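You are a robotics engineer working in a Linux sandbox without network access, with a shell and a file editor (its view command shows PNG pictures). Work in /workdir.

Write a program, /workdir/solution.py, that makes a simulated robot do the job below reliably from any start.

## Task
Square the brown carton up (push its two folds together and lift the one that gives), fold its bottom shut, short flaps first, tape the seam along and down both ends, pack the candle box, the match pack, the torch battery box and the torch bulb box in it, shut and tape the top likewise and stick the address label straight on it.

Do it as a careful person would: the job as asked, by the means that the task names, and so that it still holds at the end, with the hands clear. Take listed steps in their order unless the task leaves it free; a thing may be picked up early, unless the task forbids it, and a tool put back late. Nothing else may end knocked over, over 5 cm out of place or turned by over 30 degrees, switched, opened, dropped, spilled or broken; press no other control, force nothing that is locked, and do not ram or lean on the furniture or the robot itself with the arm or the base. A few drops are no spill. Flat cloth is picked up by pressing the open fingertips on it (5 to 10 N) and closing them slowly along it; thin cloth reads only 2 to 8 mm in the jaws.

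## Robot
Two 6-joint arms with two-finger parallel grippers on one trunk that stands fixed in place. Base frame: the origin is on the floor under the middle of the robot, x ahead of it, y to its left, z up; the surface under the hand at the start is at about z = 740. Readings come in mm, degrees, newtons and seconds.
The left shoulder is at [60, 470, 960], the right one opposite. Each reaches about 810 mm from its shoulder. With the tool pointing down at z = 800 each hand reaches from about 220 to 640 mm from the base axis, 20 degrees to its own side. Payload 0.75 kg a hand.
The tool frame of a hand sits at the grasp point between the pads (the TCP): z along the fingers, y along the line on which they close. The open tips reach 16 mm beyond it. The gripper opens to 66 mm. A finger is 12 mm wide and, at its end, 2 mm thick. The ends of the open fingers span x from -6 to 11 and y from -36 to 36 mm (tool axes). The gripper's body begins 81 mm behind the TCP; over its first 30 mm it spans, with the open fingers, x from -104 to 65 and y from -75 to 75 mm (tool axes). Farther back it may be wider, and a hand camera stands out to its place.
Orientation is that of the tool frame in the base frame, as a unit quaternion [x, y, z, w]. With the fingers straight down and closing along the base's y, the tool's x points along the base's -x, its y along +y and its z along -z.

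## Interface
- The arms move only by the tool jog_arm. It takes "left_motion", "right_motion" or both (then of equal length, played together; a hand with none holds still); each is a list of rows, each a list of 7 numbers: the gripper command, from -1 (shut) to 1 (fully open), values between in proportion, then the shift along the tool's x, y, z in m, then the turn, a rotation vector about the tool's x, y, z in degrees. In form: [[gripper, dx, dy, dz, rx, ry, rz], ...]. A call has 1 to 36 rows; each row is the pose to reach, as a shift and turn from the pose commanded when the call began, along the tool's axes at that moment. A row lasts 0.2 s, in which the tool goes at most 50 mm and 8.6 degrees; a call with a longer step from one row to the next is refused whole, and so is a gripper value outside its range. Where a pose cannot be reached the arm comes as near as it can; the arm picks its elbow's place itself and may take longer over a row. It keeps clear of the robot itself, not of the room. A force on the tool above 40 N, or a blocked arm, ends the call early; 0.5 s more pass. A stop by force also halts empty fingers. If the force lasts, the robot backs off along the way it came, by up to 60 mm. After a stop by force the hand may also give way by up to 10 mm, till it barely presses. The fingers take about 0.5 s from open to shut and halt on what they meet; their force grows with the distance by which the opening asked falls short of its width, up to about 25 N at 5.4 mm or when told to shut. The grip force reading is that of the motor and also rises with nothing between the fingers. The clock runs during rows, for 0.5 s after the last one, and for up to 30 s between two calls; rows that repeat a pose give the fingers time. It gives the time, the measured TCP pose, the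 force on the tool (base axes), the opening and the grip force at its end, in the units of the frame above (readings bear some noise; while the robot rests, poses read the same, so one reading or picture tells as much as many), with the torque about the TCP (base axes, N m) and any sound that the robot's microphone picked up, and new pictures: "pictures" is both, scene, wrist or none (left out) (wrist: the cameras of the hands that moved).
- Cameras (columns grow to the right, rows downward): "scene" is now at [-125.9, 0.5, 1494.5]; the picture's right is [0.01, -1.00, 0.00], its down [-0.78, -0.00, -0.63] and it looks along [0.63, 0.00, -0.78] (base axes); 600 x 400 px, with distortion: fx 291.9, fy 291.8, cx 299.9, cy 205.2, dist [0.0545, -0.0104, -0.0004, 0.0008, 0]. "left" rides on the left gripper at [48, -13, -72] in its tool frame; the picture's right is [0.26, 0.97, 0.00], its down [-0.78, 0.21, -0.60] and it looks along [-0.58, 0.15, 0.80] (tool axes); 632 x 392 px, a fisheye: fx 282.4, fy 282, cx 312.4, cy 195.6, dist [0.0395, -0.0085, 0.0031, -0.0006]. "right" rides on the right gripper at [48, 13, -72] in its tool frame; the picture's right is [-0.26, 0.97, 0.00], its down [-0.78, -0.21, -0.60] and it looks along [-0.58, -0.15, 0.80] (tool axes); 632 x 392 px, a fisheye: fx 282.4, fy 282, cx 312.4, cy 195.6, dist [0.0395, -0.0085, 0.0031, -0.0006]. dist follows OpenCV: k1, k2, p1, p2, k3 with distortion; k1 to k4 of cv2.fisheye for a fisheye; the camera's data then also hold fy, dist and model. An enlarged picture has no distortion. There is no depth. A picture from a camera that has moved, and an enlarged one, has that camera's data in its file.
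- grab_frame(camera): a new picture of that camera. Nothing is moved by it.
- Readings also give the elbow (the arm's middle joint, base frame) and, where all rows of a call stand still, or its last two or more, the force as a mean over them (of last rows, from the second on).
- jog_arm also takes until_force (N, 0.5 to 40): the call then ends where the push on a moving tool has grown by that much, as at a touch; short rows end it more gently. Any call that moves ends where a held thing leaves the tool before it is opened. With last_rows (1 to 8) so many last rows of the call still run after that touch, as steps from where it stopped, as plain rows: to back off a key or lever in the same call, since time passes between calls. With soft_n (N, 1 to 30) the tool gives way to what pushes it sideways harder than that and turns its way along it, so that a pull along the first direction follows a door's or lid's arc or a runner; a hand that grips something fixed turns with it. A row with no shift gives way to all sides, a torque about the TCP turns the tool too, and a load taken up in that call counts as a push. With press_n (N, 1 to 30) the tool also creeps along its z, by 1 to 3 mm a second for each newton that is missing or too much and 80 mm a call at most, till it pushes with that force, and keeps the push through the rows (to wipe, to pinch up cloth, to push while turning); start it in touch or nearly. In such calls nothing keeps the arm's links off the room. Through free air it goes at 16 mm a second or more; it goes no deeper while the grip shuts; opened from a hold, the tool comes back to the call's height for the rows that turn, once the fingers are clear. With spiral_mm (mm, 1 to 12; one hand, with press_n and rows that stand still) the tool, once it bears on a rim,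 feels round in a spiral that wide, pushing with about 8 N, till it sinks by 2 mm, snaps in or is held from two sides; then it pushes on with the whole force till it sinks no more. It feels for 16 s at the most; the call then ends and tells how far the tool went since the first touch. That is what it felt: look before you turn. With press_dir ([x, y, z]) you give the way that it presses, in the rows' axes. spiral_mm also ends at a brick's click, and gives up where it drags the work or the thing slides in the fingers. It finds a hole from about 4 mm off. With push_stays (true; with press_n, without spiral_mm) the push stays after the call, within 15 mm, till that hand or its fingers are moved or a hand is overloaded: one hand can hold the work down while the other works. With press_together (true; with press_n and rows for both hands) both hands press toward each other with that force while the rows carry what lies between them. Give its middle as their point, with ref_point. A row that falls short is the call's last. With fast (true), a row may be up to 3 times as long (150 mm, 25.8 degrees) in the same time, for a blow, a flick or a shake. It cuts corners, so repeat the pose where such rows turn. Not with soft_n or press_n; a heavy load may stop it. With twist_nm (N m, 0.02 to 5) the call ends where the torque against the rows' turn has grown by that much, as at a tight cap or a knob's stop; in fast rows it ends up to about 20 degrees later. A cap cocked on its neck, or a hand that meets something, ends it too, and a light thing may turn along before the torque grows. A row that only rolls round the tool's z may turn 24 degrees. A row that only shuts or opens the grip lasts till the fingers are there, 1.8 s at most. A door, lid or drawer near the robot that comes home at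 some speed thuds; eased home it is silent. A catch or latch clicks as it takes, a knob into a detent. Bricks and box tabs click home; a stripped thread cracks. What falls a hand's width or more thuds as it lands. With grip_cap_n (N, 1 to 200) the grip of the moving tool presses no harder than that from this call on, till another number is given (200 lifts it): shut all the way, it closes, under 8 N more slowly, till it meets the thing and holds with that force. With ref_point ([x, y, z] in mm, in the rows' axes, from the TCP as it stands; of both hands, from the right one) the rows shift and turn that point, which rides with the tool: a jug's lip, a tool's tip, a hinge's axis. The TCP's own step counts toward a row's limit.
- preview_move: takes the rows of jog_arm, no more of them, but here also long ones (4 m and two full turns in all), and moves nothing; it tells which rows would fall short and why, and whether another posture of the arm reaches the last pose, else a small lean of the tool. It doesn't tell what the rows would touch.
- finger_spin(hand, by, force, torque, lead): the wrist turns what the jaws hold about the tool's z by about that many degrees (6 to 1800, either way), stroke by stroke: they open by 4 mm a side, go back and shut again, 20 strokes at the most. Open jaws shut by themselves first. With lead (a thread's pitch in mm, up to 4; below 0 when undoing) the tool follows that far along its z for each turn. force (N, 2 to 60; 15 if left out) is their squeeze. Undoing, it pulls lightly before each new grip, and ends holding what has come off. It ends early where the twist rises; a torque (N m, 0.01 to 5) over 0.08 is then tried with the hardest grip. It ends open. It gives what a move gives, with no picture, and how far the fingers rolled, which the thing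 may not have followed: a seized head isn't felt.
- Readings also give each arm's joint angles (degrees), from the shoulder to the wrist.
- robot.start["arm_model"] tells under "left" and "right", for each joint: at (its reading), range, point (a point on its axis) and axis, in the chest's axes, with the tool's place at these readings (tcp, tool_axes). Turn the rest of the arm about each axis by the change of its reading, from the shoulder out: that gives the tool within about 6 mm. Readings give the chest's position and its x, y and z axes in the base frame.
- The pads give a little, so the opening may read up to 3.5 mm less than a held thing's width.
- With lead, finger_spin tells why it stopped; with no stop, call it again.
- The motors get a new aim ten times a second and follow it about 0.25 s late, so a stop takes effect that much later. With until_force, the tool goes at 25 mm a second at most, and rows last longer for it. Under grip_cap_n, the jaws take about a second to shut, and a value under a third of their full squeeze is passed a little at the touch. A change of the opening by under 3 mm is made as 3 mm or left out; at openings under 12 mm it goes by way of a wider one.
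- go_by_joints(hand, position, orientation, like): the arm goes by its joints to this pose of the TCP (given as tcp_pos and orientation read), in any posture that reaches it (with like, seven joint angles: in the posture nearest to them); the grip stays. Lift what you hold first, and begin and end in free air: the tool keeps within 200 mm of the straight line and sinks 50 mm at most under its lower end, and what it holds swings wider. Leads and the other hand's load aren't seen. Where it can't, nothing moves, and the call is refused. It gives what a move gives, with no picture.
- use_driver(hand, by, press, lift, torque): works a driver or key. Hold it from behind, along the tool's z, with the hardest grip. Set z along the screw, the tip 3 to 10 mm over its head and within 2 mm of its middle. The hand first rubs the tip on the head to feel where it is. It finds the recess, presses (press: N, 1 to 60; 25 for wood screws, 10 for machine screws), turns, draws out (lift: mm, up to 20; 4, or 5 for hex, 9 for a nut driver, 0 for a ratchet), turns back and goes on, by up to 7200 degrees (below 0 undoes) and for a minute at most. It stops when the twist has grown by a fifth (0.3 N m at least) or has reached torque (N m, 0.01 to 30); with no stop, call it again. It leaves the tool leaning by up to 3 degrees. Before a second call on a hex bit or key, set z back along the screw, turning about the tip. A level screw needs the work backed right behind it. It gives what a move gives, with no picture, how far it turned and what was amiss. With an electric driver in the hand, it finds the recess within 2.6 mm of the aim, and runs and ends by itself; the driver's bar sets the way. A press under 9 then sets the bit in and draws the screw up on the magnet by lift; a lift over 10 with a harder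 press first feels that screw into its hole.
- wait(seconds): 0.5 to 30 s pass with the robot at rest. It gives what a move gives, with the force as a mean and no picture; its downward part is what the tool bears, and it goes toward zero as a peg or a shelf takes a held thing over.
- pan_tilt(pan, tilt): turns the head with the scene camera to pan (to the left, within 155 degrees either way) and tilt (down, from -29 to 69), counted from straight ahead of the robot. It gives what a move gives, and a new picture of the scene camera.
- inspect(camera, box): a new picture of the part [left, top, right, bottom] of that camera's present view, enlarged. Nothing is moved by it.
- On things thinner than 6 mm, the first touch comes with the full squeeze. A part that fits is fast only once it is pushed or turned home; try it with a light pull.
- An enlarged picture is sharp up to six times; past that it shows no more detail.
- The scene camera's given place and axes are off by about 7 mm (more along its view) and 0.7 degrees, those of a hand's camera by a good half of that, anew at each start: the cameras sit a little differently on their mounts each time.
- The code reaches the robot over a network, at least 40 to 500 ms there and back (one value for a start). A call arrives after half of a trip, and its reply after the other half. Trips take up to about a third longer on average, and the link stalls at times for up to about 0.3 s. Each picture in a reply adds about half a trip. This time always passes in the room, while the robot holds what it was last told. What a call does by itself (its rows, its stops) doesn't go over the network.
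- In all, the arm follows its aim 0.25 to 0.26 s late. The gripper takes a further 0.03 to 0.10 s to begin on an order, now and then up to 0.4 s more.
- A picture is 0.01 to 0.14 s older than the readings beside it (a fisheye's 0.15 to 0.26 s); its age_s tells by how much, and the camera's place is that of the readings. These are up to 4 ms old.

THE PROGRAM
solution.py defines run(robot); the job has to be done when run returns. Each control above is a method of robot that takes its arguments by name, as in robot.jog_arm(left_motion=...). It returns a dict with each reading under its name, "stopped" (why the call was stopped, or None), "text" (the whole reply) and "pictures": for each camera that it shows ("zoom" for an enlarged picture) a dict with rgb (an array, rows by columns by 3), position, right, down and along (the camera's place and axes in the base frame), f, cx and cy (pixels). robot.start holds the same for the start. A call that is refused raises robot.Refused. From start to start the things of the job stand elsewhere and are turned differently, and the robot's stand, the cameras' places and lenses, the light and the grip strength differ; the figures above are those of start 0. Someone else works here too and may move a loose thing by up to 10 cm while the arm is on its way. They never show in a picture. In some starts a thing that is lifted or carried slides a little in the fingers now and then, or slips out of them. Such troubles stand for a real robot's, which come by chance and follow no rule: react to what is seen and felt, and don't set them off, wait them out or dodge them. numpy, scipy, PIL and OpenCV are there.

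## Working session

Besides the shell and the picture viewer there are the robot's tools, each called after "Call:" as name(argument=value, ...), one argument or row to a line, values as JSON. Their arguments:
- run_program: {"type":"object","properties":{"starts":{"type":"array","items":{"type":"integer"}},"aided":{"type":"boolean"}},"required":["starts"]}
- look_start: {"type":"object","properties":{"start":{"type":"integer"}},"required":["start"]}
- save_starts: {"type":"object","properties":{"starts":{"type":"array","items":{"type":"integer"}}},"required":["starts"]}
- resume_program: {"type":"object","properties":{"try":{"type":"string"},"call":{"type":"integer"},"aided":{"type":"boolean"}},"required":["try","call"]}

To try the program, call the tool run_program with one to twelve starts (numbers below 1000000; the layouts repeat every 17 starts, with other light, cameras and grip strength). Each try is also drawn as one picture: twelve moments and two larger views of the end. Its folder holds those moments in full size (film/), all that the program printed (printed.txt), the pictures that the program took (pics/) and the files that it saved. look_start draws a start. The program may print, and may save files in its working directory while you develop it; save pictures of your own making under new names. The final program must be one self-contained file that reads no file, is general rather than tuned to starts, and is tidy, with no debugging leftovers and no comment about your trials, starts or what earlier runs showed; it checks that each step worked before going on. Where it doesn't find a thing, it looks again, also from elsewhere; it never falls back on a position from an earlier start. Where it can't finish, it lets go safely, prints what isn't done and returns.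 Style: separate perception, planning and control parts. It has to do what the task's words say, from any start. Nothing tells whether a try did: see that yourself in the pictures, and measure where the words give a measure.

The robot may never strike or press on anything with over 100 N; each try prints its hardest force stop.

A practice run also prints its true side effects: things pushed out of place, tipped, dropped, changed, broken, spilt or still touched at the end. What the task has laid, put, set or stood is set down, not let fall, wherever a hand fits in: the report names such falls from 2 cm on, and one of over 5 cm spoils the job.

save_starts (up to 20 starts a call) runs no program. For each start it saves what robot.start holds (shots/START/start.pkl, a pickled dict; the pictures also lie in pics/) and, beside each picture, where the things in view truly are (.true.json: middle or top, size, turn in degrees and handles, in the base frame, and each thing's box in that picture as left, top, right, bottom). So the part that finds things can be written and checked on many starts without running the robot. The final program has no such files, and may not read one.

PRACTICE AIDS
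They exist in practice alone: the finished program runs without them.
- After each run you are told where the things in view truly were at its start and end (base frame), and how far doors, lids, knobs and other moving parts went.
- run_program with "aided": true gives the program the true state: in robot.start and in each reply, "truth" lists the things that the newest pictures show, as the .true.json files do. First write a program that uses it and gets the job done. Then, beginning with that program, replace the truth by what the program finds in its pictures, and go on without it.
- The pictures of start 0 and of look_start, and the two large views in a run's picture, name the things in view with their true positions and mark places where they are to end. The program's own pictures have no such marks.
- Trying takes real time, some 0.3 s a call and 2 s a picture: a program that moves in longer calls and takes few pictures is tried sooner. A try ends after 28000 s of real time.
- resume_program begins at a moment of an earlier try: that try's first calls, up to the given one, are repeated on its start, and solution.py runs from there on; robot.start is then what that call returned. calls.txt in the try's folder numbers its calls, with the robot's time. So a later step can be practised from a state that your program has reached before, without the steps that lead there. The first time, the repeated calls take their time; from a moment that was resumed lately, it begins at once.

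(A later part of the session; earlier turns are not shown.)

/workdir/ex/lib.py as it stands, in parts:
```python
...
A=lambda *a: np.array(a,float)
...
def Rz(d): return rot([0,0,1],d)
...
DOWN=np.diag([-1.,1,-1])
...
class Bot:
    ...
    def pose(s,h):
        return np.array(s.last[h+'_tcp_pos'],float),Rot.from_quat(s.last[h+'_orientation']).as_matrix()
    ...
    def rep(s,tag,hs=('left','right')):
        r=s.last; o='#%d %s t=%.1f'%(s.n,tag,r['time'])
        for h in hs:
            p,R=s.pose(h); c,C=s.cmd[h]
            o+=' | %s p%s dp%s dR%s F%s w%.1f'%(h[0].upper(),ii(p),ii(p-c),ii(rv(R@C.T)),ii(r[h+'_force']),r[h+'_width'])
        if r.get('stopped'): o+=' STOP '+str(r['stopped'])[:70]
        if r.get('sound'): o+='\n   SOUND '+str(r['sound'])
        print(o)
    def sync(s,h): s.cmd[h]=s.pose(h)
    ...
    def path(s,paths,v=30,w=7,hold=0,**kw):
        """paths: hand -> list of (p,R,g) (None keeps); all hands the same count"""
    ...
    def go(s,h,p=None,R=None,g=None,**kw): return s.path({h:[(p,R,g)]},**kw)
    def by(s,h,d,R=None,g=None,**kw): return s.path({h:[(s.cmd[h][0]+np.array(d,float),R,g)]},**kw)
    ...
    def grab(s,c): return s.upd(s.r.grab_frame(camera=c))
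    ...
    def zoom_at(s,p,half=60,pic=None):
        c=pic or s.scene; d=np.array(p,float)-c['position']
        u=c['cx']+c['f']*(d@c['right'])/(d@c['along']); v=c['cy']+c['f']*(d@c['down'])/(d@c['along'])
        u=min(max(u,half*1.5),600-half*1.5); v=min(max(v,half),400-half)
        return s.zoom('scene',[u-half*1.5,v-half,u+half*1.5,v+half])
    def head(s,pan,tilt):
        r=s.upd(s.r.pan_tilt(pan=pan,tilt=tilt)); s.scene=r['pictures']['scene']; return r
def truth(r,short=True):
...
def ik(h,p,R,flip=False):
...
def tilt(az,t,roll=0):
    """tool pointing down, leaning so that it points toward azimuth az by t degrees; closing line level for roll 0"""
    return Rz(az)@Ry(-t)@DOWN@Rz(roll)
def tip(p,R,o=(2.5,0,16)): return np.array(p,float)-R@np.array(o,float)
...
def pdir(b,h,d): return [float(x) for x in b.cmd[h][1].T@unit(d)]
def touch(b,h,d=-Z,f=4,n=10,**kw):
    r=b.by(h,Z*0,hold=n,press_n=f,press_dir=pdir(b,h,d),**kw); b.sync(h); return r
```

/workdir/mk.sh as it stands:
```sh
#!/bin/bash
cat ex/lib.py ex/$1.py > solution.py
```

```bash
cd /workdir
python3 - <<'E'
exec(open('ex/lib.py').read())
for roll in (90,-90):
    for p,t in (((330,-556,760),25),((330,-440,900),45),((330,-380,890),45),((330,-250,840),20),((450,-380,890),45)):
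        print(roll,p,t,ik('right',A(*p),tilt(90,t,roll)))
E
cat > ex/e4.py <<'E'
def run(robot):
    b=Bot(robot)
    b.head(-25,52)
    c=A(330,-265,740); yaw=-90; e1=Rz(yaw)[:,0]
    RL=tilt(yaw,47); RR=lambda t: tilt(yaw+180,t,90); LOW=(0,-33,16)
    pl=tip(c-e1*128+Z*2,RL); pr=tip(c+e1*288+Z*3,RR(25),LOW)
    b.path({'left':[(pl+Z*150,RL,1),(pl+Z*22,RL,1)],'right':[(pr+Z*150,RR(25),1),(pr+Z*12,RR(25),1)]},hold=2); b.rep('above')
    r=touch(b,'left',f=3); touch(b,'right',f=2); b.rep('down')
    pl=b.cmd['left'][0]; pr=b.cmd['right'][0]
    b.go('right',pr-e1*45+Z*2,v=5); b.rep('push')
    b.by('right',Z*20-e1*20,v=5); b.rep('lift'); T=truth(b.zoom_at(c+e1*80,70))
    for k in range(6):
        if T['brown carton left wall']['now']>8: break
        b.by('right',-e1*10+Z*4,v=3); b.rep('push'); T=truth(b.zoom_at(c+e1*80,70))
    else: return
    c=A(*T['brown carton']['centre'][:2],740)
    C=lambda t: c+e1*(115+160*np.cos(np.radians(t)))+Z*(160*np.sin(np.radians(t)))
    b.path({'right':[(tip(C(t)-Z*d,RR(k),LOW),RR(k),None) for t,k,d in ((50,35,4),(65,45,10),(80,45,15))]},v=8); b.rep('arc'); T=truth(b.zoom_at(c+e1*80+Z*50,70))
    c=A(*T['brown carton']['centre'][:2],740)
    b.go('right',tip(C(84)+e1*-4-Z*40,RR(45),LOW),v=5); b.rep('cage'); truth(b.zoom_at(c+e1*80+Z*50,70))
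    touch(b,'right',f=8,n=8,push_stays=True); b.rep('press'); truth(b.zoom_at(c+e1*80+Z*50,70))
    b.path({'left':[(pl-e1*30+Z*20,None,None),(pl-e1*200+Z*200,None,None)]},v=20); b.rep('left off'); truth(b.zoom_at(c+e1*80+Z*50,70))
    b.by('right',-e1*60,v=5,press_n=8,press_dir=pdir(b,'right',-Z)); b.sync('right'); b.rep('over',['right']); T=truth(b.zoom_at(c+e1*20+Z*50,70))
    c=A(*T['brown carton']['centre'][:2],740)
    UP=(0,33,16)
    for ths in ((120,130),(140,)):
        b.path({'right':[(tip(C(t)-e1*45,RR(90-t/2),UP),RR(90-t/2),None) for t in ths]},v=6); b.rep('arc %d'%ths[-1],['right']); truth(b.zoom_at(c+e1*20+Z*50,70))
    b.by('right',e1*130+Z*110,v=10); b.rep('off'); truth(b.zoom_at(c+e1*20+Z*50,70))
    robot.wait(seconds=20); truth(b.zoom_at(c+e1*20+Z*50,70))
E
./mk.sh e4
```

```text
90 (330, -556, 760) 25 [-32.3  24.9 127.5  30.   45.6 -56.8]
90 (330, -440, 900) 45 [-22.4   4.2 131.2  43.5  71.7 -46.9]
90 (330, -380, 890) 45 [-10.7   3.2 135.3  50.8  63.7 -43.5]
90 (330, -250, 840) 20 [ 29.3   8.9 128.1  29.9  36.7   6.1]
90 (450, -380, 890) 45 [ -7.5  20.4 108.7  49.1  68.  -33.9]
-90 (330, -556, 760) 25 [-32.3  24.9 127.5  30.   45.6 123.2]
-90 (330, -440, 900) 45 [-22.4   4.2 131.2  43.5  71.7 133.1]
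-90 (330, -380, 890) 45 [-10.7   3.2 135.3  50.8  63.7 136.5]
-90 (330, -250, 840) 20 [  29.3    8.9  128.1   29.9   36.7 -173.9]
-90 (450, -380, 890) 45 [ -7.5  20.4 108.7  49.1  68.  146.1]
```

Call:
run_program(
  starts=[7],
  aided=true,
)

```text
start 7: the program ran to its end; ended at 76 s after 25 calls; force stops 2, the hardest at 46 N; side effects: none; picture: runs/017_start7/film.png
truly, at the start (base frame, mm): brown carton middle [330.0, -265.0, 742.0], turned -90.0 degrees; candle box middle [289.0, 45.0, 758.0], turned -2.0 degrees; brown carton inside top [285.0, -265.0, 823.0], turned -90.0 degrees; match pack middle [525.0, -58.0, 755.0], turned 92.0 degrees; torch battery box middle [397.0, 58.0, 755.0], turned -83.0 degrees; torch bulb box middle [463.0, 220.0, 757.0], turned -5.0 degrees; address label middle [541.0, 89.0, 815.0], turned -95.0 degrees; brown carton left wall middle [330.0, -230.0, 748.0], turned to 2.0 degrees (shut 90.0, open 0.0); brown carton left top flap middle [417.0, -231.0, 748.0], turned to 0.0 degrees (shut 90.0, open 0.0); brown carton left bottom flap middle [243.0, -230.0, 748.0], turned to 0.0 degrees (shut 90.0, open 0.0); brown carton front top flap middle [421.0, -266.0, 742.0], turned to 0.0 degrees (shut 90.0, open 0.0); brown carton front bottom flap middle [238.0, -265.0, 742.0], turned to 0.0 degrees (shut 90.0, open 0.0); label feeder middle [566.0, 87.0, 777.0], turned -95.0 degrees; brown carton back wall middle [328.0, -425.0, 751.0], turned to 178.0 degrees (shut 90.0, open 0.0); brown carton back top flap middle [420.0, -426.0, 751.0], turned to 0.0 degrees (shut 90.0, open 0.0); brown carton back bottom flap middle [237.0, -425.0, 751.0], turned to 0.0 degrees (shut 90.0, open 0.0)
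truly, at the end (base frame, mm): brown carton middle [323.0, -202.0, 742.0], turned -87.0 degrees; candle box middle [289.0, 45.0, 758.0], turned -2.0 degrees; brown carton inside top [279.0, -204.0, 823.0], turned -87.0 degrees; match pack middle [525.0, -58.0, 755.0], turned 92.0 degrees; torch battery box middle [397.0, 58.0, 755.0], turned -83.0 degrees; torch bulb box middle [463.0, 220.0, 757.0], turned -5.0 degrees; address label middle [541.0, 89.0, 815.0], turned -95.0 degrees; brown carton back wall middle [332.0, -355.0, 790.0], turned to 164.0 degrees (shut 90.0, open 0.0); brown carton back bottom flap middle [240.0, -360.0, 790.0], turned to 0.0 degrees (shut 90.0, open 0.0); brown carton back top flap middle [423.0, -350.0, 790.0], turned to 0.0 degrees (shut 90.0, open 0.0); brown carton right bottom flap middle [246.0, -398.0, 764.0], turned to -0.1 degrees (shut 90.0, open 0.0); brown carton left wall middle [321.0, -163.0, 768.0], turned to 16.0 degrees (shut 90.0, open 0.0); brown carton left bottom flap middle [234.0, -168.0, 768.0], turned to 0.1 degrees (shut 90.0, open 0.0); brown carton front bottom flap middle [232.0, -206.0, 742.0], turned to 0.8 degrees (shut 90.0, open 0.0); brown carton left top flap middle [408.0, -158.0, 768.0], turned to 0.1 degrees (shut 90.0, open 0.0); brown carton front top flap middle [414.0, -197.0, 742.0], turned to 0.5 degrees (shut 90.0, open 0.0)
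truly, parts that move: brown carton left wall turns from 90 (shut) to 0 (open) degrees: 2 at the start, 2 to 61.6 on the way, 16 at the end; brown carton left top flap turns from 90 (shut) to 0 (open) degrees: 0 at the start, 0 to 0.1 on the way, 0.1 at the end; brown carton left bottom flap turns from 90 (shut) to 0 (open) degrees: 0 at the start, 0 to 0.1 on the way, 0.1 at the end; brown carton front top flap turns from 90 (shut) to 0 (open) degrees: 0 at the start, 0 to 0.5 on the way, 0.5 at the end; brown carton front bottom flap turns from 90 (shut) to 0 (open) degrees: 0 at the start, 0 to 0.8 on the way, 0.8 at the end; brown carton back wall turns from 90 (shut) to 0 (open) degrees: 178 at the start, 118.4 to 178 on the way, 164 at the end; brown carton back top flap turns from 90 (shut) to 0 (open) degrees: 0 at the start, 0 to 0 on the way, 0 at the end; brown carton back bottom flap turns from 90 (shut) to 0 (open) degrees: 0 at the start, 0 to 0 on the way, 0 at the end
#2 above t=6.9 | L p(328,-129,783) dp(-2,-2,6) dR(0,0,0) F(-4,6,5) w66.0 | R p(334,-527,786) dp(4,3,3) dR(0,-1,0) F(1,-2,4) w66.0
#4 down t=13.2 | L p(328,-129,764) dp(0,0,0) dR(0,0,0) F(-3,8,7) w66.0 | R p(334,-525,780) dp(0,0,0) dR(0,0,0) F(1,0,4) w66.0
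#5 push t=16.1 | L p(347,-120,764) dp(19,9,0) dR(0,0,2) F(-2,12,10) w66.0 | R p(335,-500,777) dp(1,-20,-5) dR(-1,0,-2) F(7,-15,-5) w66.0
#6 lift t=18.2 | L p(353,-117,764) dp(26,12,0) dR(0,0,2) F(-3,17,13) w66.0 | R p(340,-494,798) dp(6,-34,-4) dR(-2,-2,-3) F(5,-25,-4) w66.0
   TRUTH carton [322, -243, 744] y-88 t1; bw=169; lw=10; gun [442, -627, 769] y-6 t0
#8 arc t=23.9 | L p(356,-115,764) dp(28,14,0) dR(0,-1,2) F(-1,1,2) w66.0 | R p(329,-426,918) dp(0,0,0) dR(0,0,0) F(-2,1,1) w66.0 STOP stopped in row 21 (right hand): the force on the tool passed its limit
   TRUTH carton [320, -243, 745] y-90 t1; bw=118; lw=61
#10 cage t=26.7 | L p(357,-114,764) dp(29,15,0) dR(0,0,2) F(2,-1,1) w66.0 | R p(334,-425,918) dp(0,0,0) dR(0,0,0) F(-4,1,1) w66.0 STOP stopped in row 8 (right hand): the force on the tool passed its limit 
   TRUTH carton [323, -242, 745] y-89 t1; bw=118; lw=61
#12 press t=30.1 | L p(357,-114,764) dp(29,15,0) dR(0,-1,2) F(1,0,0) w66.0 | R p(337,-431,914) dp(0,0,0) dR(0,0,0) F(-4,-8,11) w65.8
   TRUTH carton [324, -241, 745] y-89 t1; bw=121; lw=58
#14 left off t=34.7 | L p(351,82,963) dp(23,12,0) dR(0,0,2) F(7,-7,-2) w66.0 | R p(336,-426,898) dp(0,5,-16) dR(0,0,1) F(2,-1,4) w66.0
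   TRUTH carton [323, -202, 742] y-87 t0; bw=164; fbf=0; ftf=0; lw=16; rbf=0; gun [442, -627, 769] y-6 t0
#16 over t=38.7 | R p(335,-366,858) dp(0,0,0) dR(0,0,0) F(1,-2,4) w66.0
   TRUTH carton [323, -202, 742] y-87 t0; bw=164; fbf=0; ftf=0; lbf=0; ltf=0; lw=16; rbf=0
#18 arc 130 t=46.0 | R p(318,-207,859) dp(-5,-1,-4) dR(0,1,0) F(-5,-5,2) w66.0
   TRUTH carton [323, -202, 742] y-87 t0; bw=164; fbf=0; ftf=0; lbf=0; ltf=0; lw=16; rbf=0
#20 arc 140 t=48.5 | R p(318,-190,842) dp(-5,-4,-5) dR(0,1,0) F(-5,-5,2) w66.0
   TRUTH carton [323, -202, 742] y-87 t0; bw=164; fbf=0; ftf=0; lbf=0; ltf=0; lw=16; rbf=0
#22 off t=53.6 | L p(350,83,963) dp(22,12,-1) dR(0,0,2) F(8,-8,-3) w66.0 | R p(319,-314,946) dp(-4,2,-10) dR(0,2,0) F(1,2,-6) w66.0
   TRUTH carton [323, -202, 742] y-87 t0; bw=164; fbf=0; ftf=0; lbf=0; ltf=0; lw=16; rbf=0
   TRUTH carton [323, -202, 742] y-87 t0; bw=164; fbf=0; ftf=0; lbf=0; ltf=0; lw=16; rbf=0
```

```bash
cd /workdir; grep -n "" runs/017_start7/calls.txt | cut -c1-200 | sed -n 5,12p; python3 mont.py last 3 0.62 7 9 11 13
```

```text
5:5 16.1 s jog_arm
6:6 18.2 s jog_arm
7:7 18.7 s inspect
8:8 23.9 s jog_arm
9:9 24.2 s inspect
10:10 26.7 s jog_arm
11:11 27.2 s inspect
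12:12 30.1 s jog_arm
runs/017_start7 (372, 245) 1
```

View /workdir/m.png

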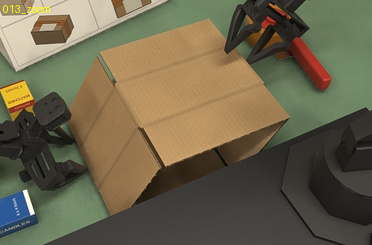

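```bash
cd /workdir; sed -i "s/str(r\['stopped'\])\[:70\]/str(r['stopped'])[:130]/" ex/lib.py; cat > ex/e4.py <<'E'
def run(robot):
    b=Bot(robot)
    b.head(-25,50)
    c=A(330,-265,740); yaw=-90; e1=Rz(yaw)[:,0]
    m=c+e1*80+Z*30
    b.path({'right':[(m+Z*100,DOWN,1),(m+Z*5,DOWN,1)]},hold=2); touch(b,'right',f=5)
    b.by('right',A(70,15,0),v=8,press_n=5,press_dir=pdir(b,'right',-Z)); b.rep('drag',['right']); b.sync('right'); b.by('right',Z*60)
    T=truth(b.zoom_at(c+e1*80,70)); c=A(*T['brown carton']['centre'][:2],740); yaw=T['brown carton']['yaw']; e1=Rz(yaw)[:,0]
    RL=tilt(yaw,47); RR=lambda t: tilt(yaw+180,t,90); LOW=(0,-33,16)
    pl=tip(c-e1*128+Z*2,RL); pr=tip(c+e1*288+Z*3,RR(25),LOW)
    b.path({'left':[(pl+Z*150,RL,1),(pl+Z*22,RL,1)],'right':[(pr+Z*100,RR(25),1),(pr+Z*12,RR(25),1)]},hold=2); b.rep('above')
    r=touch(b,'left',f=3); touch(b,'right',f=2); b.rep('down')
    pl=b.cmd['left'][0]; pr=b.cmd['right'][0]
    b.go('right',pr-e1*45+Z*2,v=5); b.rep('push')
    b.by('right',Z*20-e1*20,v=5); b.rep('lift'); T=truth(b.zoom_at(c+e1*80,70))
    for k in range(6):
        if T['brown carton left wall']['now']>8: break
        b.by('right',-e1*10+Z*4,v=3); b.rep('push'); T=truth(b.zoom_at(c+e1*80,70))
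    else: return
    c=A(*T['brown carton']['centre'][:2],740)
    C=lambda t: c+e1*(115+160*np.cos(np.radians(t)))+Z*(160*np.sin(np.radians(t)))
    for t,k,d in ((45,35,4),(60,45,6),(70,45,8),(80,45,10)):
        b.go('right',tip(C(t)-Z*d,RR(k),LOW),RR(k),v=8); b.rep('arc%d'%t); T=truth(b.zoom_at(c+e1*80+Z*70,60))
E
./mk.sh e4
```

```text
(no output)
```

Call:
run_program(
  starts=[7],
  aided=true,
)

```text
start 7: the program ran to its end; ended at 43 s after 24 calls; force stops 0; side effects: none; picture: runs/018_start7/film.png
truly, at the start (base frame, mm): brown carton middle [330.0, -265.0, 742.0], turned -90.0 degrees; candle box middle [289.0, 45.0, 758.0], turned -2.0 degrees; brown carton inside top [285.0, -265.0, 823.0], turned -90.0 degrees; match pack middle [525.0, -58.0, 755.0], turned 92.0 degrees; torch battery box middle [397.0, 58.0, 755.0], turned -83.0 degrees; torch bulb box middle [463.0, 220.0, 757.0], turned -5.0 degrees; address label middle [541.0, 89.0, 815.0], turned -95.0 degrees; brown carton left wall middle [330.0, -230.0, 748.0], turned to 2.0 degrees (shut 90.0, open 0.0); brown carton left top flap middle [417.0, -231.0, 748.0], turned to 0.0 degrees (shut 90.0, open 0.0); brown carton left bottom flap middle [243.0, -230.0, 748.0], turned to 0.0 degrees (shut 90.0, open 0.0); brown carton front top flap middle [421.0, -266.0, 742.0], turned to 0.0 degrees (shut 90.0, open 0.0); brown carton front bottom flap middle [238.0, -265.0, 742.0], turned to 0.0 degrees (shut 90.0, open 0.0); label feeder middle [566.0, 87.0, 777.0], turned -95.0 degrees; brown carton back wall middle [328.0, -425.0, 751.0], turned to 178.0 degrees (shut 90.0, open 0.0); brown carton back top flap middle [420.0, -426.0, 751.0], turned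 to 0.0 degrees (shut 90.0, open 0.0); brown carton back bottom flap middle [237.0, -425.0, 751.0], turned to 0.0 degrees (shut 90.0, open 0.0)
truly, at the end (base frame, mm): brown carton middle [402.0, -252.0, 742.0], turned -103.0 degrees; candle box middle [289.0, 45.0, 758.0], turned -2.0 degrees; brown carton inside top [358.0, -242.0, 823.0], turned -103.0 degrees; match pack middle [525.0, -58.0, 755.0], turned 92.0 degrees; torch battery box middle [397.0, 58.0, 755.0], turned -83.0 degrees; torch bulb box middle [463.0, 220.0, 757.0], turned -5.0 degrees; address label middle [541.0, 89.0, 815.0], turned -95.0 degrees; brown carton back wall middle [365.0, -408.0, 751.0], turned to 178.0 degrees (shut 90.0, open 0.0); brown carton left wall middle [410.0, -218.0, 748.0], turned to 2.0 degrees (shut 90.0, open 0.0); brown carton back bottom flap middle [276.0, -387.0, 751.0], turned to 0.0 degrees (shut 90.0, open 0.0); brown carton back top flap middle [454.0, -429.0, 751.0], turned to 0.0 degrees (shut 90.0, open 0.0); brown carton right bottom flap middle [272.0, -422.0, 745.0], turned to -0.0 degrees (shut 90.0, open 0.0); brown carton left bottom flap middle [324.0, -198.0, 748.0], turned to 0.0 degrees (shut 90.0, open 0.0); brown carton left top flap middle [495.0, -238.0, 748.0], turned to 0.0 degrees (shut 90.0, open 0.0); brown carton front bottom flap middle [313.0, -231.0, 742.0], turned to 0.0 degrees (shut 90.0, open 0.0); brown carton front top flap middle [490.0, -273.0, 742.0], turned to 0.0 degrees (shut 90.0, open 0.0)
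truly, parts that move: brown carton left wall turns from 90 (shut) to 0 (open) degrees: 2 at the start, 2 to 2 on the way, 2 at the end; brown carton left top flap turns from 90 (shut) to 0 (open) degrees: 0 at the start, 0 to 0 on the way, 0 at the end; brown carton left bottom flap turns from 90 (shut) to 0 (open) degrees: 0 at the start, 0 to 0 on the way, 0 at the end; brown carton front top flap turns from 90 (shut) to 0 (open) degrees: 0 at the start, 0 to 0 on the way, 0 at the end; brown carton front bottom flap turns from 90 (shut) to 0 (open) degrees: 0 at the start, 0 to 0 on the way, 0 at the end; brown carton back wall turns from 90 (shut) to 0 (open) degrees: 178 at the start, 178 to 178 on the way, 178 at the end; brown carton back top flap turns from 90 (shut) to 0 (open) degrees: 0 at the start, 0 to 0 on the way, 0 at the end; brown carton back bottom flap turns from 90 (shut) to 0 (open) degrees: 0 at the start, 0 to 0 on the way, 0 at the end
#4 drag t=11.1 | R p(399,-328,769) dp(-6,-1,0) dR(0,0,0) F(-11,-3,11) w65.8
   TRUTH carton [402, -252, 742] y-103 t0; bw=178; lw=2
WARN margin left -99 15 23 None
SHORT ['left hand out of reach, approached as far as the arm can: row 19 (row 19: joint 2 at its end (1 is at the shoulder); short by 8.0 mm and 0.0 degrees)']
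#7 above t=17.9 | L p(431,-118,839) dp(0,0,0) dR(0,0,0) F(2,-4,2) w66.0 | R p(346,-510,820) dp(0,0,0) dR(0,0,0) F(1,-1,5) w66.0
WARN margin left -1 0 11 [ 47.8  70.5  25.1  43.3  61.1 -69. ]
SHORT ['left hand out of reach, approached as far as the arm can: row 6 (row 6: joint 2 at its end (1 is at the shoulder); short by 0.0 mm and 0.0 degrees)']
#9 down t=23.2 | L p(430,-116,819) dp(0,0,0) dR(0,0,0) F(8,-7,0) w66.0 | R p(345,-510,812) dp(0,0,0) dR(0,0,0) F(1,0,4) w66.0
#10 push t=26.1 | L p(430,-116,819) dp(0,0,0) dR(0,0,0) F(8,-8,0) w66.0 | R p(352,-468,809) dp(-3,-1,-6) dR(0,1,0) F(7,-2,-3) w66.0
#11 lift t=28.2 | L p(430,-116,819) dp(0,0,0) dR(0,0,0) F(7,-9,0) w66.0 | R p(354,-448,827) dp(-6,-1,-8) dR(0,1,0) F(2,0,-7) w66.0
   TRUTH carton [402, -252, 742] y-103 t0; bw=178; lw=2
#13 push t=30.5 | L p(430,-116,819) dp(0,0,0) dR(0,0,0) F(7,-8,0) w66.0 | R p(354,-438,831) dp(-7,-1,-8) dR(0,1,0) F(0,0,-6) w66.0
   TRUTH carton [402, -252, 742] y-103 t0; bw=178; lw=2
#15 push t=32.7 | L p(430,-116,819) dp(0,0,0) dR(0,0,0) F(7,-7,-1) w66.0 | R p(356,-427,833) dp(-8,0,-9) dR(0,2,0) F(-1,-1,-6) w66.0
   TRUTH carton [402, -252, 742] y-103 t0; bw=178; lw=2
#17 push t=35.2 | L p(430,-116,819) dp(0,0,0) dR(0,0,0) F(7,-7,0) w66.0 | R p(358,-418,837) dp(-8,-1,-9) dR(0,2,0) F(0,-1,-6) w66.0
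   TRUTH carton [402, -252, 742] y-103 t0; bw=178; lw=2
#19 push t=37.4 | L p(430,-116,819) dp(0,0,0) dR(0,0,0) F(7,-8,2) w66.0 | R p(362,-410,842) dp(-7,-3,-8) dR(0,1,0) F(-1,0,-6) w66.0
   TRUTH carton [402, -252, 742] y-103 t0; bw=178; lw=2
#21 push t=39.8 | L p(430,-116,819) dp(0,0,0) dR(0,0,0) F(7,-7,1) w66.0 | R p(365,-400,846) dp(-6,-1,-9) dR(0,2,0) F(0,0,-7) w66.0
   TRUTH carton [402, -252, 742] y-103 t0; bw=178; lw=2
#23 push t=42.1 | L p(430,-116,819) dp(0,0,0) dR(0,0,0) F(7,-7,0) w66.0 | R p(366,-390,849) dp(-6,-1,-10) dR(0,2,0) F(0,-2,-6) w66.0
   TRUTH carton [402, -252, 742] y-103 t0; bw=178; lw=2
```

```bash
cd /workdir
python3 - <<'E'
from PIL import Image
im=Image.open('runs/013_start0/film.png'); print(im.size)
w,h=im.size
im.crop((0,int(h*0.58),w,h)).save('m.png')
E
```

```text
(1280, 1000)
```

View /workdir/m.png

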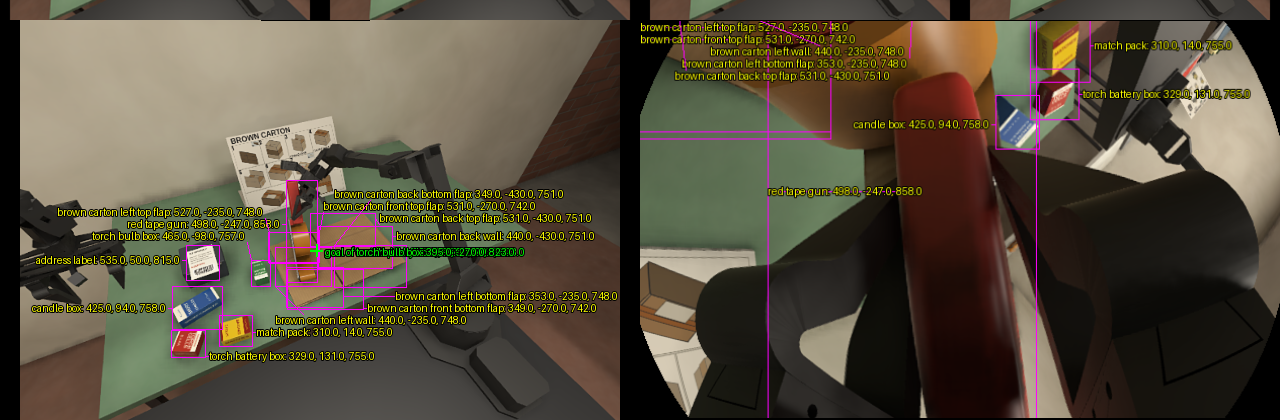

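```bash
cd /workdir; tail -2 runs/013_start0/calls.txt; cat > ex/e5.py <<'E'
def run(robot):
    b=Bot(robot); b.g['right']=-1
    b.head(-25,45)
    b.by('right',A(0,-70,30),v=8); b.rep('side',['right']); truth(b.zoom_at(A(440,-250,770),34))
    b.by('right',A(0,-90,10),v=8); b.rep('side',['right']); truth(b.zoom_at(A(440,-290,770),44))
E
./mk.sh e5
```

```text
27 53.4 s jog_arm
28 53.5 s inspect
```

Call:
resume_program(
  try="013_start0",
  call=28,
  aided=true,
)

```text
start 0: the program ran to its end; ended at 61 s after 5 calls; force stops 0; side effects: gp gun is still touched; picture: runs/019_start0/film.png
truly, at the start (base frame, mm): brown carton middle [440.0, -270.0, 742.0], turned -90.0 degrees; candle box middle [425.0, 94.0, 758.0], turned 14.0 degrees; brown carton inside top [395.0, -270.0, 823.0], turned -90.0 degrees; match pack middle [310.0, 14.0, 755.0], turned 174.0 degrees; torch battery box middle [329.0, 131.0, 755.0], turned 153.0 degrees; torch bulb box middle [465.0, -98.0, 757.0], turned 85.0 degrees; address label middle [535.0, 50.0, 815.0], turned -90.0 degrees; brown carton back bottom flap middle [349.0, -430.0, 751.0], turned to 0.0 degrees (shut 90.0, open 0.0); brown carton back wall middle [440.0, -430.0, 751.0], turned to 178.0 degrees (shut 90.0, open 0.0); brown carton back top flap middle [531.0, -430.0, 751.0], turned to 0.0 degrees (shut 90.0, open 0.0); brown carton front bottom flap middle [349.0, -270.0, 742.0], turned to 0.0 degrees (shut 90.0, open 0.0); brown carton left bottom flap middle [353.0, -235.0, 748.0], turned to 0.0 degrees (shut 90.0, open 0.0); brown carton left wall middle [440.0, -235.0, 748.0], turned to 2.0 degrees (shut 90.0, open 0.0); label feeder middle [561.0, 50.0, 777.0],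 turned -90.0 degrees; brown carton front top flap middle [531.0, -270.0, 742.0], turned to 0.0 degrees (shut 90.0, open 0.0); brown carton left top flap middle [527.0, -235.0, 748.0], turned to 0.0 degrees (shut 90.0, open 0.0)
truly, at the end (base frame, mm): brown carton middle [440.0, -270.0, 742.0], turned -90.0 degrees; candle box middle [425.0, 94.0, 758.0], turned 14.0 degrees; brown carton inside top [395.0, -270.0, 823.0], turned -90.0 degrees; match pack middle [310.0, 14.0, 755.0], turned 174.0 degrees; torch battery box middle [329.0, 131.0, 755.0], turned 153.0 degrees; torch bulb box middle [465.0, -98.0, 757.0], turned 85.0 degrees; address label middle [535.0, 50.0, 815.0], turned -90.0 degrees; red tape gun middle [497.0, -405.0, 902.0], turned 168.0 degrees; brown carton back top flap middle [531.0, -430.0, 751.0], turned to 0.0 degrees (shut 90.0, open 0.0); brown carton back wall middle [440.0, -430.0, 751.0], turned to 178.0 degrees (shut 90.0, open 0.0); brown carton front top flap middle [531.0, -270.0, 742.0], turned to 0.0 degrees (shut 90.0, open 0.0); brown carton back bottom flap middle [349.0, -430.0, 751.0], turned to 0.0 degrees (shut 90.0, open 0.0); brown carton left top flap middle [527.0, -235.0, 748.0], turned to 0.0 degrees (shut 90.0, open 0.0); brown carton right bottom flap middle [353.0, -465.0, 745.0], turned to -0.0 degrees (shut 90.0, open 0.0); brown carton left wall middle [440.0, -235.0, 748.0], turned to 2.0 degrees (shut 90.0, open 0.0); brown carton front bottom flap middle [349.0, -270.0, 742.0], turned to 0.0 degrees (shut 90.0, open 0.0)
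truly, parts that move: brown carton back bottom flap turns from 90 (shut) to 0 (open) degrees: 0 at the start, 0 to 0 on the way, 0 at the end; brown carton back wall turns from 90 (shut) to 0 (open) degrees: 178 at the start, 178 to 178 on the way, 178 at the end; brown carton back top flap turns from 90 (shut) to 0 (open) degrees: 0 at the start, 0 to 0 on the way, 0 at the end; brown carton front bottom flap turns from 90 (shut) to 0 (open) degrees: 0 at the start, 0 to 0 on the way, 0 at the end; brown carton left bottom flap turns from 90 (shut) to 0 (open) degrees: 0 at the start, 0 to 0.3 on the way, 0.3 at the end; brown carton left wall turns from 90 (shut) to 0 (open) degrees: 2 at the start, 2 to 2 on the way, 2 at the end; brown carton front top flap turns from 90 (shut) to 0 (open) degrees: 0 at the start, 0 to 0 on the way, 0 at the end; brown carton left top flap turns from 90 (shut) to 0 (open) degrees: 0 at the start, 0 to 0 on the way, 0 at the end
#2 side t=57.6 | R p(509,-311,943) dp(-3,2,-4) dR(0,1,0) F(5,0,-10) w21.9
   TRUTH carton [440, -270, 742] y-90 t0; bw=178; lbf=0; lw=2; gun [495, -315, 884] y169 t90
#4 side t=61.0 | R p(510,-401,961) dp(-2,2,4) dR(1,0,0) F(-4,2,-7) w21.9
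   TRUTH carton [440, -270, 742] y-90 t0; bw=178; lw=2; gun [497, -405, 902] y168 t91
```

```bash
cd /workdir; python3 mont.py last 2 1 zoom
```

```text
runs/019_start0 (1200, 792) 3
```

View /workdir/m.png

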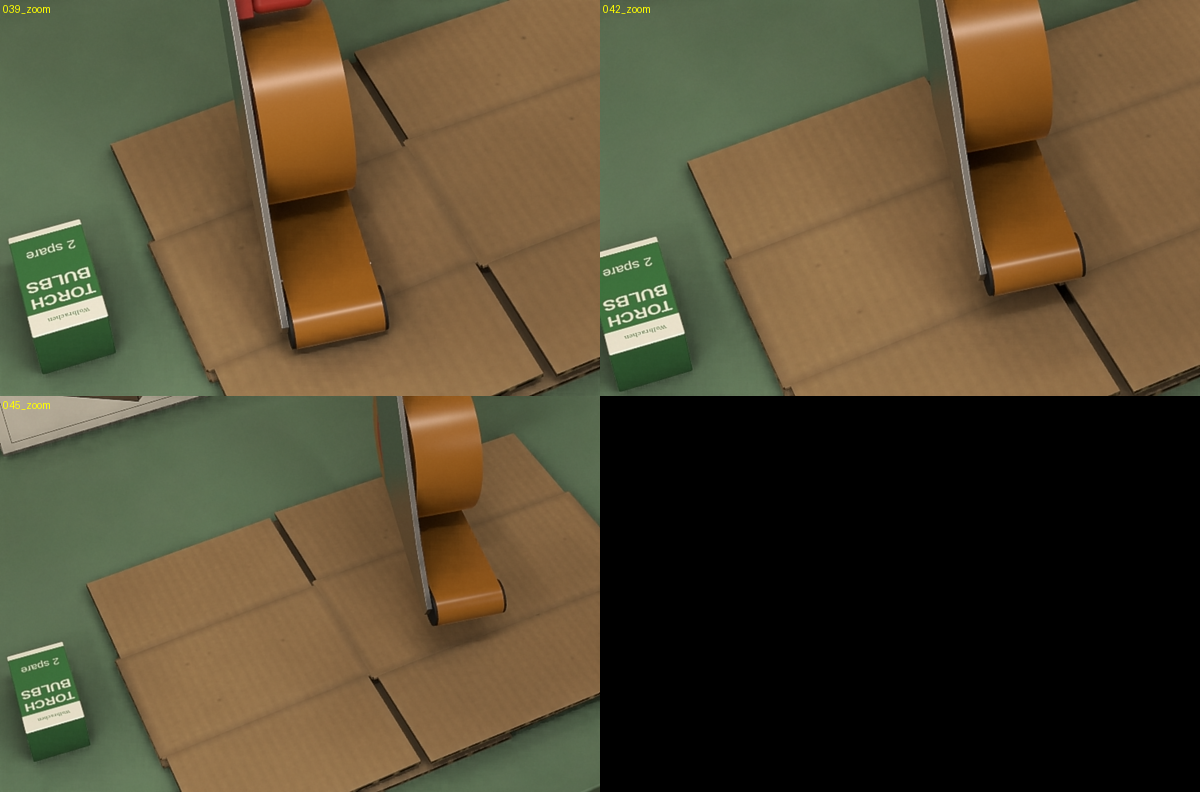

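```bash
cd /workdir; cat > ex/e5.py <<'E'
def run(robot):
    b=Bot(robot); e1=A(0,-1,0); c=A(322,-243,740)
    RR=lambda t: tilt(90,t,90); LOW=(0,-33,16)
    b.cmd['right']=(A(334,-460,802),RR(25))
    b.head(-25,52)
    C=lambda t: c+e1*(115+160*np.cos(np.radians(t)))+Z*(160*np.sin(np.radians(t)))
    for t,k,d in ((45,35,0),(55,40,0),(63,45,0),(70,45,0),(77,45,0)):
        b.go('right',tip(C(t)-Z*d,RR(k),LOW),RR(k),v=8); b.rep('arc%d'%t); T=truth(b.zoom_at(c+e1*60+Z*70,66))
        if b.last['stopped']: break
    b.grab('right'); b.grab('left')
E
./mk.sh e5
```

```text
(no output)
```

Call:
resume_program(
  try="017_start7",
  call=7,
  aided=true,
)

```text
start 7: the program ran to its end; ended at 34 s after 13 calls; force stops 0; side effects: gp carton right is still touched; gp carton back is still touched; gp carton left is still touched; picture: runs/020_start7/film.png
truly, at the start (base frame, mm): brown carton middle [330.0, -265.0, 742.0], turned -90.0 degrees; candle box middle [289.0, 45.0, 758.0], turned -2.0 degrees; brown carton inside top [285.0, -265.0, 823.0], turned -90.0 degrees; match pack middle [525.0, -58.0, 755.0], turned 92.0 degrees; torch battery box middle [397.0, 58.0, 755.0], turned -83.0 degrees; torch bulb box middle [463.0, 220.0, 757.0], turned -5.0 degrees; address label middle [541.0, 89.0, 815.0], turned -95.0 degrees; brown carton left wall middle [330.0, -230.0, 748.0], turned to 2.0 degrees (shut 90.0, open 0.0); brown carton left top flap middle [417.0, -231.0, 748.0], turned to 0.0 degrees (shut 90.0, open 0.0); brown carton left bottom flap middle [243.0, -230.0, 748.0], turned to 0.0 degrees (shut 90.0, open 0.0); brown carton front top flap middle [421.0, -266.0, 742.0], turned to 0.0 degrees (shut 90.0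, open 0.0); brown carton front bottom flap middle [238.0, -265.0, 742.0], turned to 0.0 degrees (shut 90.0, open 0.0); label feeder middle [566.0, 87.0, 777.0], turned -95.0 degrees; brown carton back wall middle [328.0, -425.0, 751.0], turned to 178.0 degrees (shut 90.0, open 0.0); brown carton back top flap middle [420.0, -426.0, 751.0], turned to 0.0 degrees (shut 90.0, open 0.0); brown carton back bottom flap middle [237.0, -425.0, 751.0], turned to 0.0 degrees (shut 90.0, open 0.0)
truly, at the end (base frame, mm): brown carton middle [318.0, -243.0, 745.0], turned -91.0 degrees; candle box middle [289.0, 45.0, 758.0], turned -2.0 degrees; match pack middle [525.0, -58.0, 755.0], turned 92.0 degrees; torch battery box middle [397.0, 58.0, 755.0], turned -83.0 degrees; address label middle [541.0, 89.0, 815.0], turned -95.0 degrees; brown carton left wall middle [320.0, -148.0, 828.0], turned to 76.3 degrees (shut 90.0, open 0.0); brown carton left top flap middle [408.0, -150.0, 828.0], turned to 0.0 degrees (shut 90.0, open 0.0); brown carton back wall middle [317.0, -285.0, 903.0], turned to 103.7 degrees (shut 90.0, open 0.0); brown carton right wall middle [315.0, -381.0, 820.0], turned to 76.3 degrees (shut 90.0, open 0.0); brown carton back top flap middle [409.0, -287.0, 903.0], turned to 0.0 degrees (shut 90.0, open 0.0); brown carton right top flap middle [403.0, -383.0, 820.0], turned to 0.0 degrees (shut 90.0, open 0.0); brown carton left bottom flap middle [233.0, -146.0, 828.0], turned to 0.0 degrees (shut 90.0, open 0.0); brown carton front top flap middle [410.0, -245.0, 745.0], turned to 0.0 degrees (shut 90.0, open 0.0); brown carton back bottom flap middle [226.0, -283.0, 903.0], turned to 0.0 degrees (shut 90.0, open 0.0); brown carton right bottom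 flap middle [228.0, -379.0, 820.0], turned to -0.0 degrees (shut 90.0, open 0.0); brown carton front bottom flap middle [227.0, -241.0, 745.0], turned to -0.0 degrees (shut 90.0, open 0.0)
truly, parts that move: brown carton left wall turns from 90 (shut) to 0 (open) degrees: 2 at the start, 2 to 76.3 on the way, 76.3 at the end; brown carton left top flap turns from 90 (shut) to 0 (open) degrees: 0 at the start, 0 to 0 on the way, 0 at the end; brown carton left bottom flap turns from 90 (shut) to 0 (open) degrees: 0 at the start, 0 to 0 on the way, 0 at the end; brown carton front top flap turns from 90 (shut) to 0 (open) degrees: 0 at the start, 0 to 0 on the way, 0 at the end; brown carton front bottom flap turns from 90 (shut) to 0 (open) degrees: 0 at the start, 0 to 0 on the way, -0 at the end; brown carton back wall turns from 90 (shut) to 0 (open) degrees: 178 at the start, 103.7 to 178 on the way, 103.7 at the end; brown carton back top flap turns from 90 (shut) to 0 (open) degrees: 0 at the start, 0 to 0 on the way, 0 at the end; brown carton back bottom flap turns from 90 (shut) to 0 (open) degrees: 0 at the start, 0 to 0 on the way, 0 at the end
#2 arc45 t=23.5 | L p(356,-115,764) dp(2,1,0) dR(0,0,0) F(-1,14,10) w65.8 | R p(319,-463,878) dp(-3,-10,-7) dR(0,0,-1) F(2,-7,-3) w66.0
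   TRUTH carton [317, -242, 744] y-92 t1; bw=138; lw=41
#4 arc55 t=25.9 | L p(356,-115,764) dp(2,1,0) dR(0,0,0) F(-1,14,9) w65.8 | R p(319,-447,900) dp(-3,-12,-5) dR(0,0,-2) F(-2,-8,3) w66.0
   TRUTH carton [317, -243, 744] y-92 t1; bw=128; lw=51
#6 arc63 t=28.0 | L p(356,-115,764) dp(2,1,0) dR(0,0,0) F(0,13,10) w65.8 | R p(320,-431,914) dp(-2,-13,-3) dR(0,0,-2) F(-2,-9,6) w65.8
   TRUTH carton [317, -243, 744] y-92 t1; bw=120; lw=59
#8 arc70 t=30.1 | L p(356,-115,764) dp(2,1,0) dR(0,0,0) F(-1,12,9) w65.8 | R p(322,-412,925) dp(0,-11,0) dR(0,0,-2) F(1,-10,11) w65.3
   TRUTH carton [318, -243, 745] y-92 t1; bw=112; lw=68
#10 arc77 t=32.2 | L p(356,-116,764) dp(2,1,0) dR(0,0,0) F(0,12,8) w65.7 | R p(324,-392,933) dp(2,-10,2) dR(0,0,-2) F(1,-10,15) w64.4
   TRUTH carton [318, -243, 745] y-91 t2; bw=103; lw=76; rw=76
```

```bash
cd /workdir; python3 mont.py last 3 0.9 $(ls runs/020*/pics | grep png | tail -5 | cut -c1-3 | sed 's/^0*//')
```

```text
runs/020_start7 (1704, 708) 5
```

View /workdir/m.png

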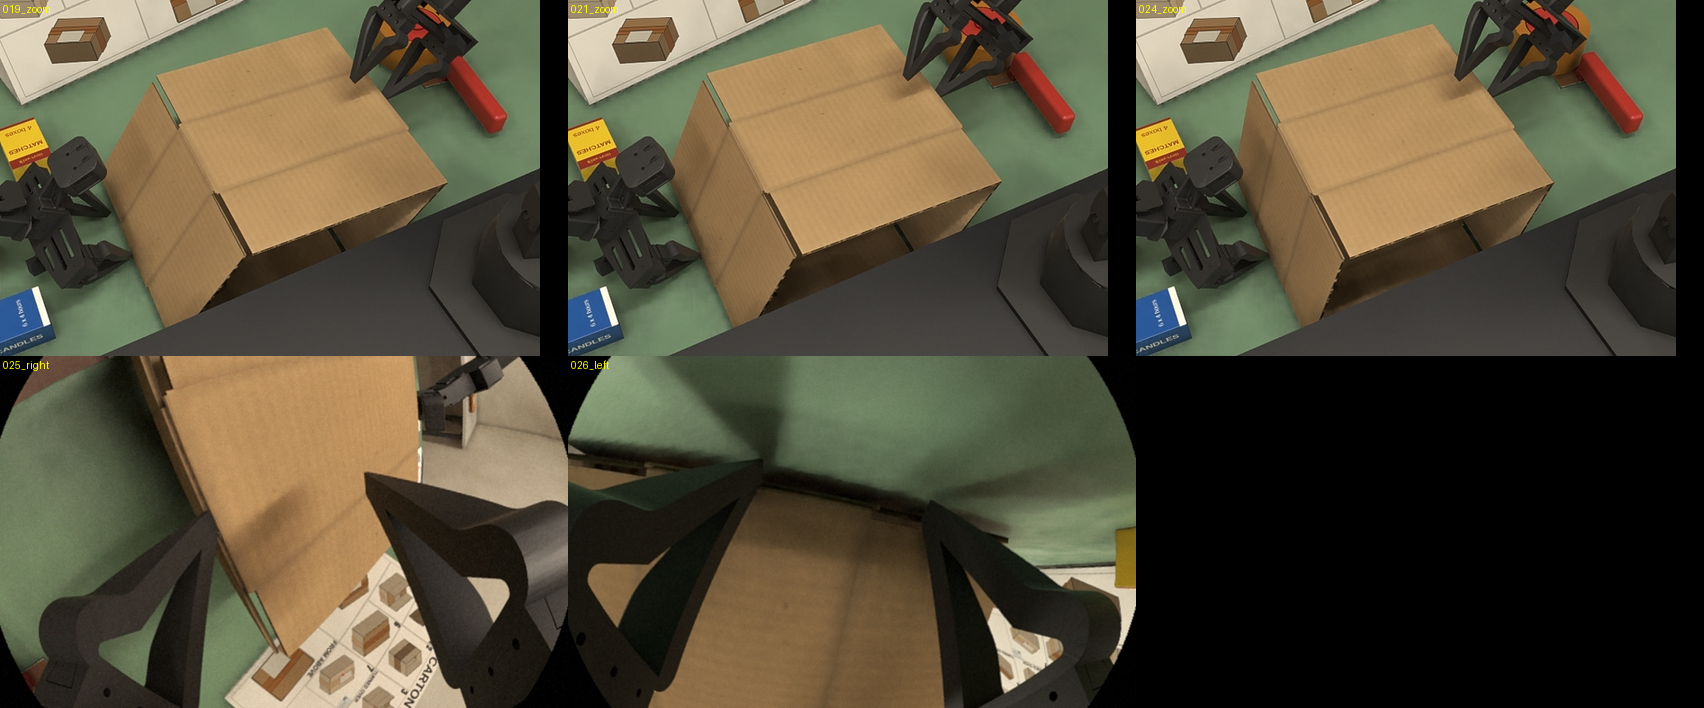

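```bash
cd /workdir; cat > ex/e5.py <<'E'
def run(robot):
    b=Bot(robot); e1=A(0,-1,0); c=A(318,-243,740)
    RR=lambda t: tilt(90,t,90); LOW=(0,-33,16)
    b.cmd['right']=(A(322,-382,931),RR(45))
    b.head(-25,52); look=lambda: truth(b.zoom_at(c+e1*30+Z*70,66))
    W=lambda t,r: c+e1*(115+r*np.cos(np.radians(t)))+Z*(r*np.sin(np.radians(t)))
    b.path({'right':[(tip(W(t,160),RR(45),LOW),RR(45),None) for t in (60,45,30)]+[(tip(W(25,200),RR(45),LOW),RR(45),None)]},v=10); b.rep('back'); T=look()
    def cage(t,out=0):
        k=min(55,90-t/2); w=min(66,max(54,72*np.sin(np.radians(t/2)))); R=RR(k)
        n=e1*np.sin(np.radians(t))-Z*np.cos(np.radians(t))
        return tip(W(t,124)+n*out,R,(0,-w/2,16)),R,w/33-1
    p,R,g=cage(24,16)
    b.path({'right':[(p+e1*70+Z*25,R,g),(p,R,g)]},v=10); b.rep('under'); look()
    b.path({'right':[cage(t) for t in (35,50,65)]},v=8); b.rep('65'); look()
    b.path({'right':[cage(t) for t in (75,88)]},v=6); b.rep('88'); look()
    touch(b,'right',f=10,n=8,push_stays=True); b.rep('press'); look()
    pl=b.pose('left')[0]; b.sync('left')
    b.path({'left':[(pl-e1*50+Z*10,None,None),(pl-e1*200+Z*200,None,None)]},v=15); b.rep('left off'); T=look()
    if T['brown carton left wall']['now']<60: return
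    b.by('right',-e1*65,v=5,press_n=10,press_dir=pdir(b,'right',-Z)); b.sync('right'); b.rep('over',['right']); T=look()
    c=A(*T['brown carton']['centre'][:2],740)
    for ths in ((120,130),(138,145)):
        b.path({'right':[cage(t) for t in ths]},v=6); b.rep('arc %d'%ths[-1],['right']); look()
    b.path({'right':[cage(t,o) for t,o in ((130,0),(110,5),(90,15))]+[(cage(90)[0]+e1*60+Z*60,None,None)]},v=10); b.rep('off'); look()
    robot.wait(seconds=20); look()
E
./mk.sh e5
```

```text
(no output)
```

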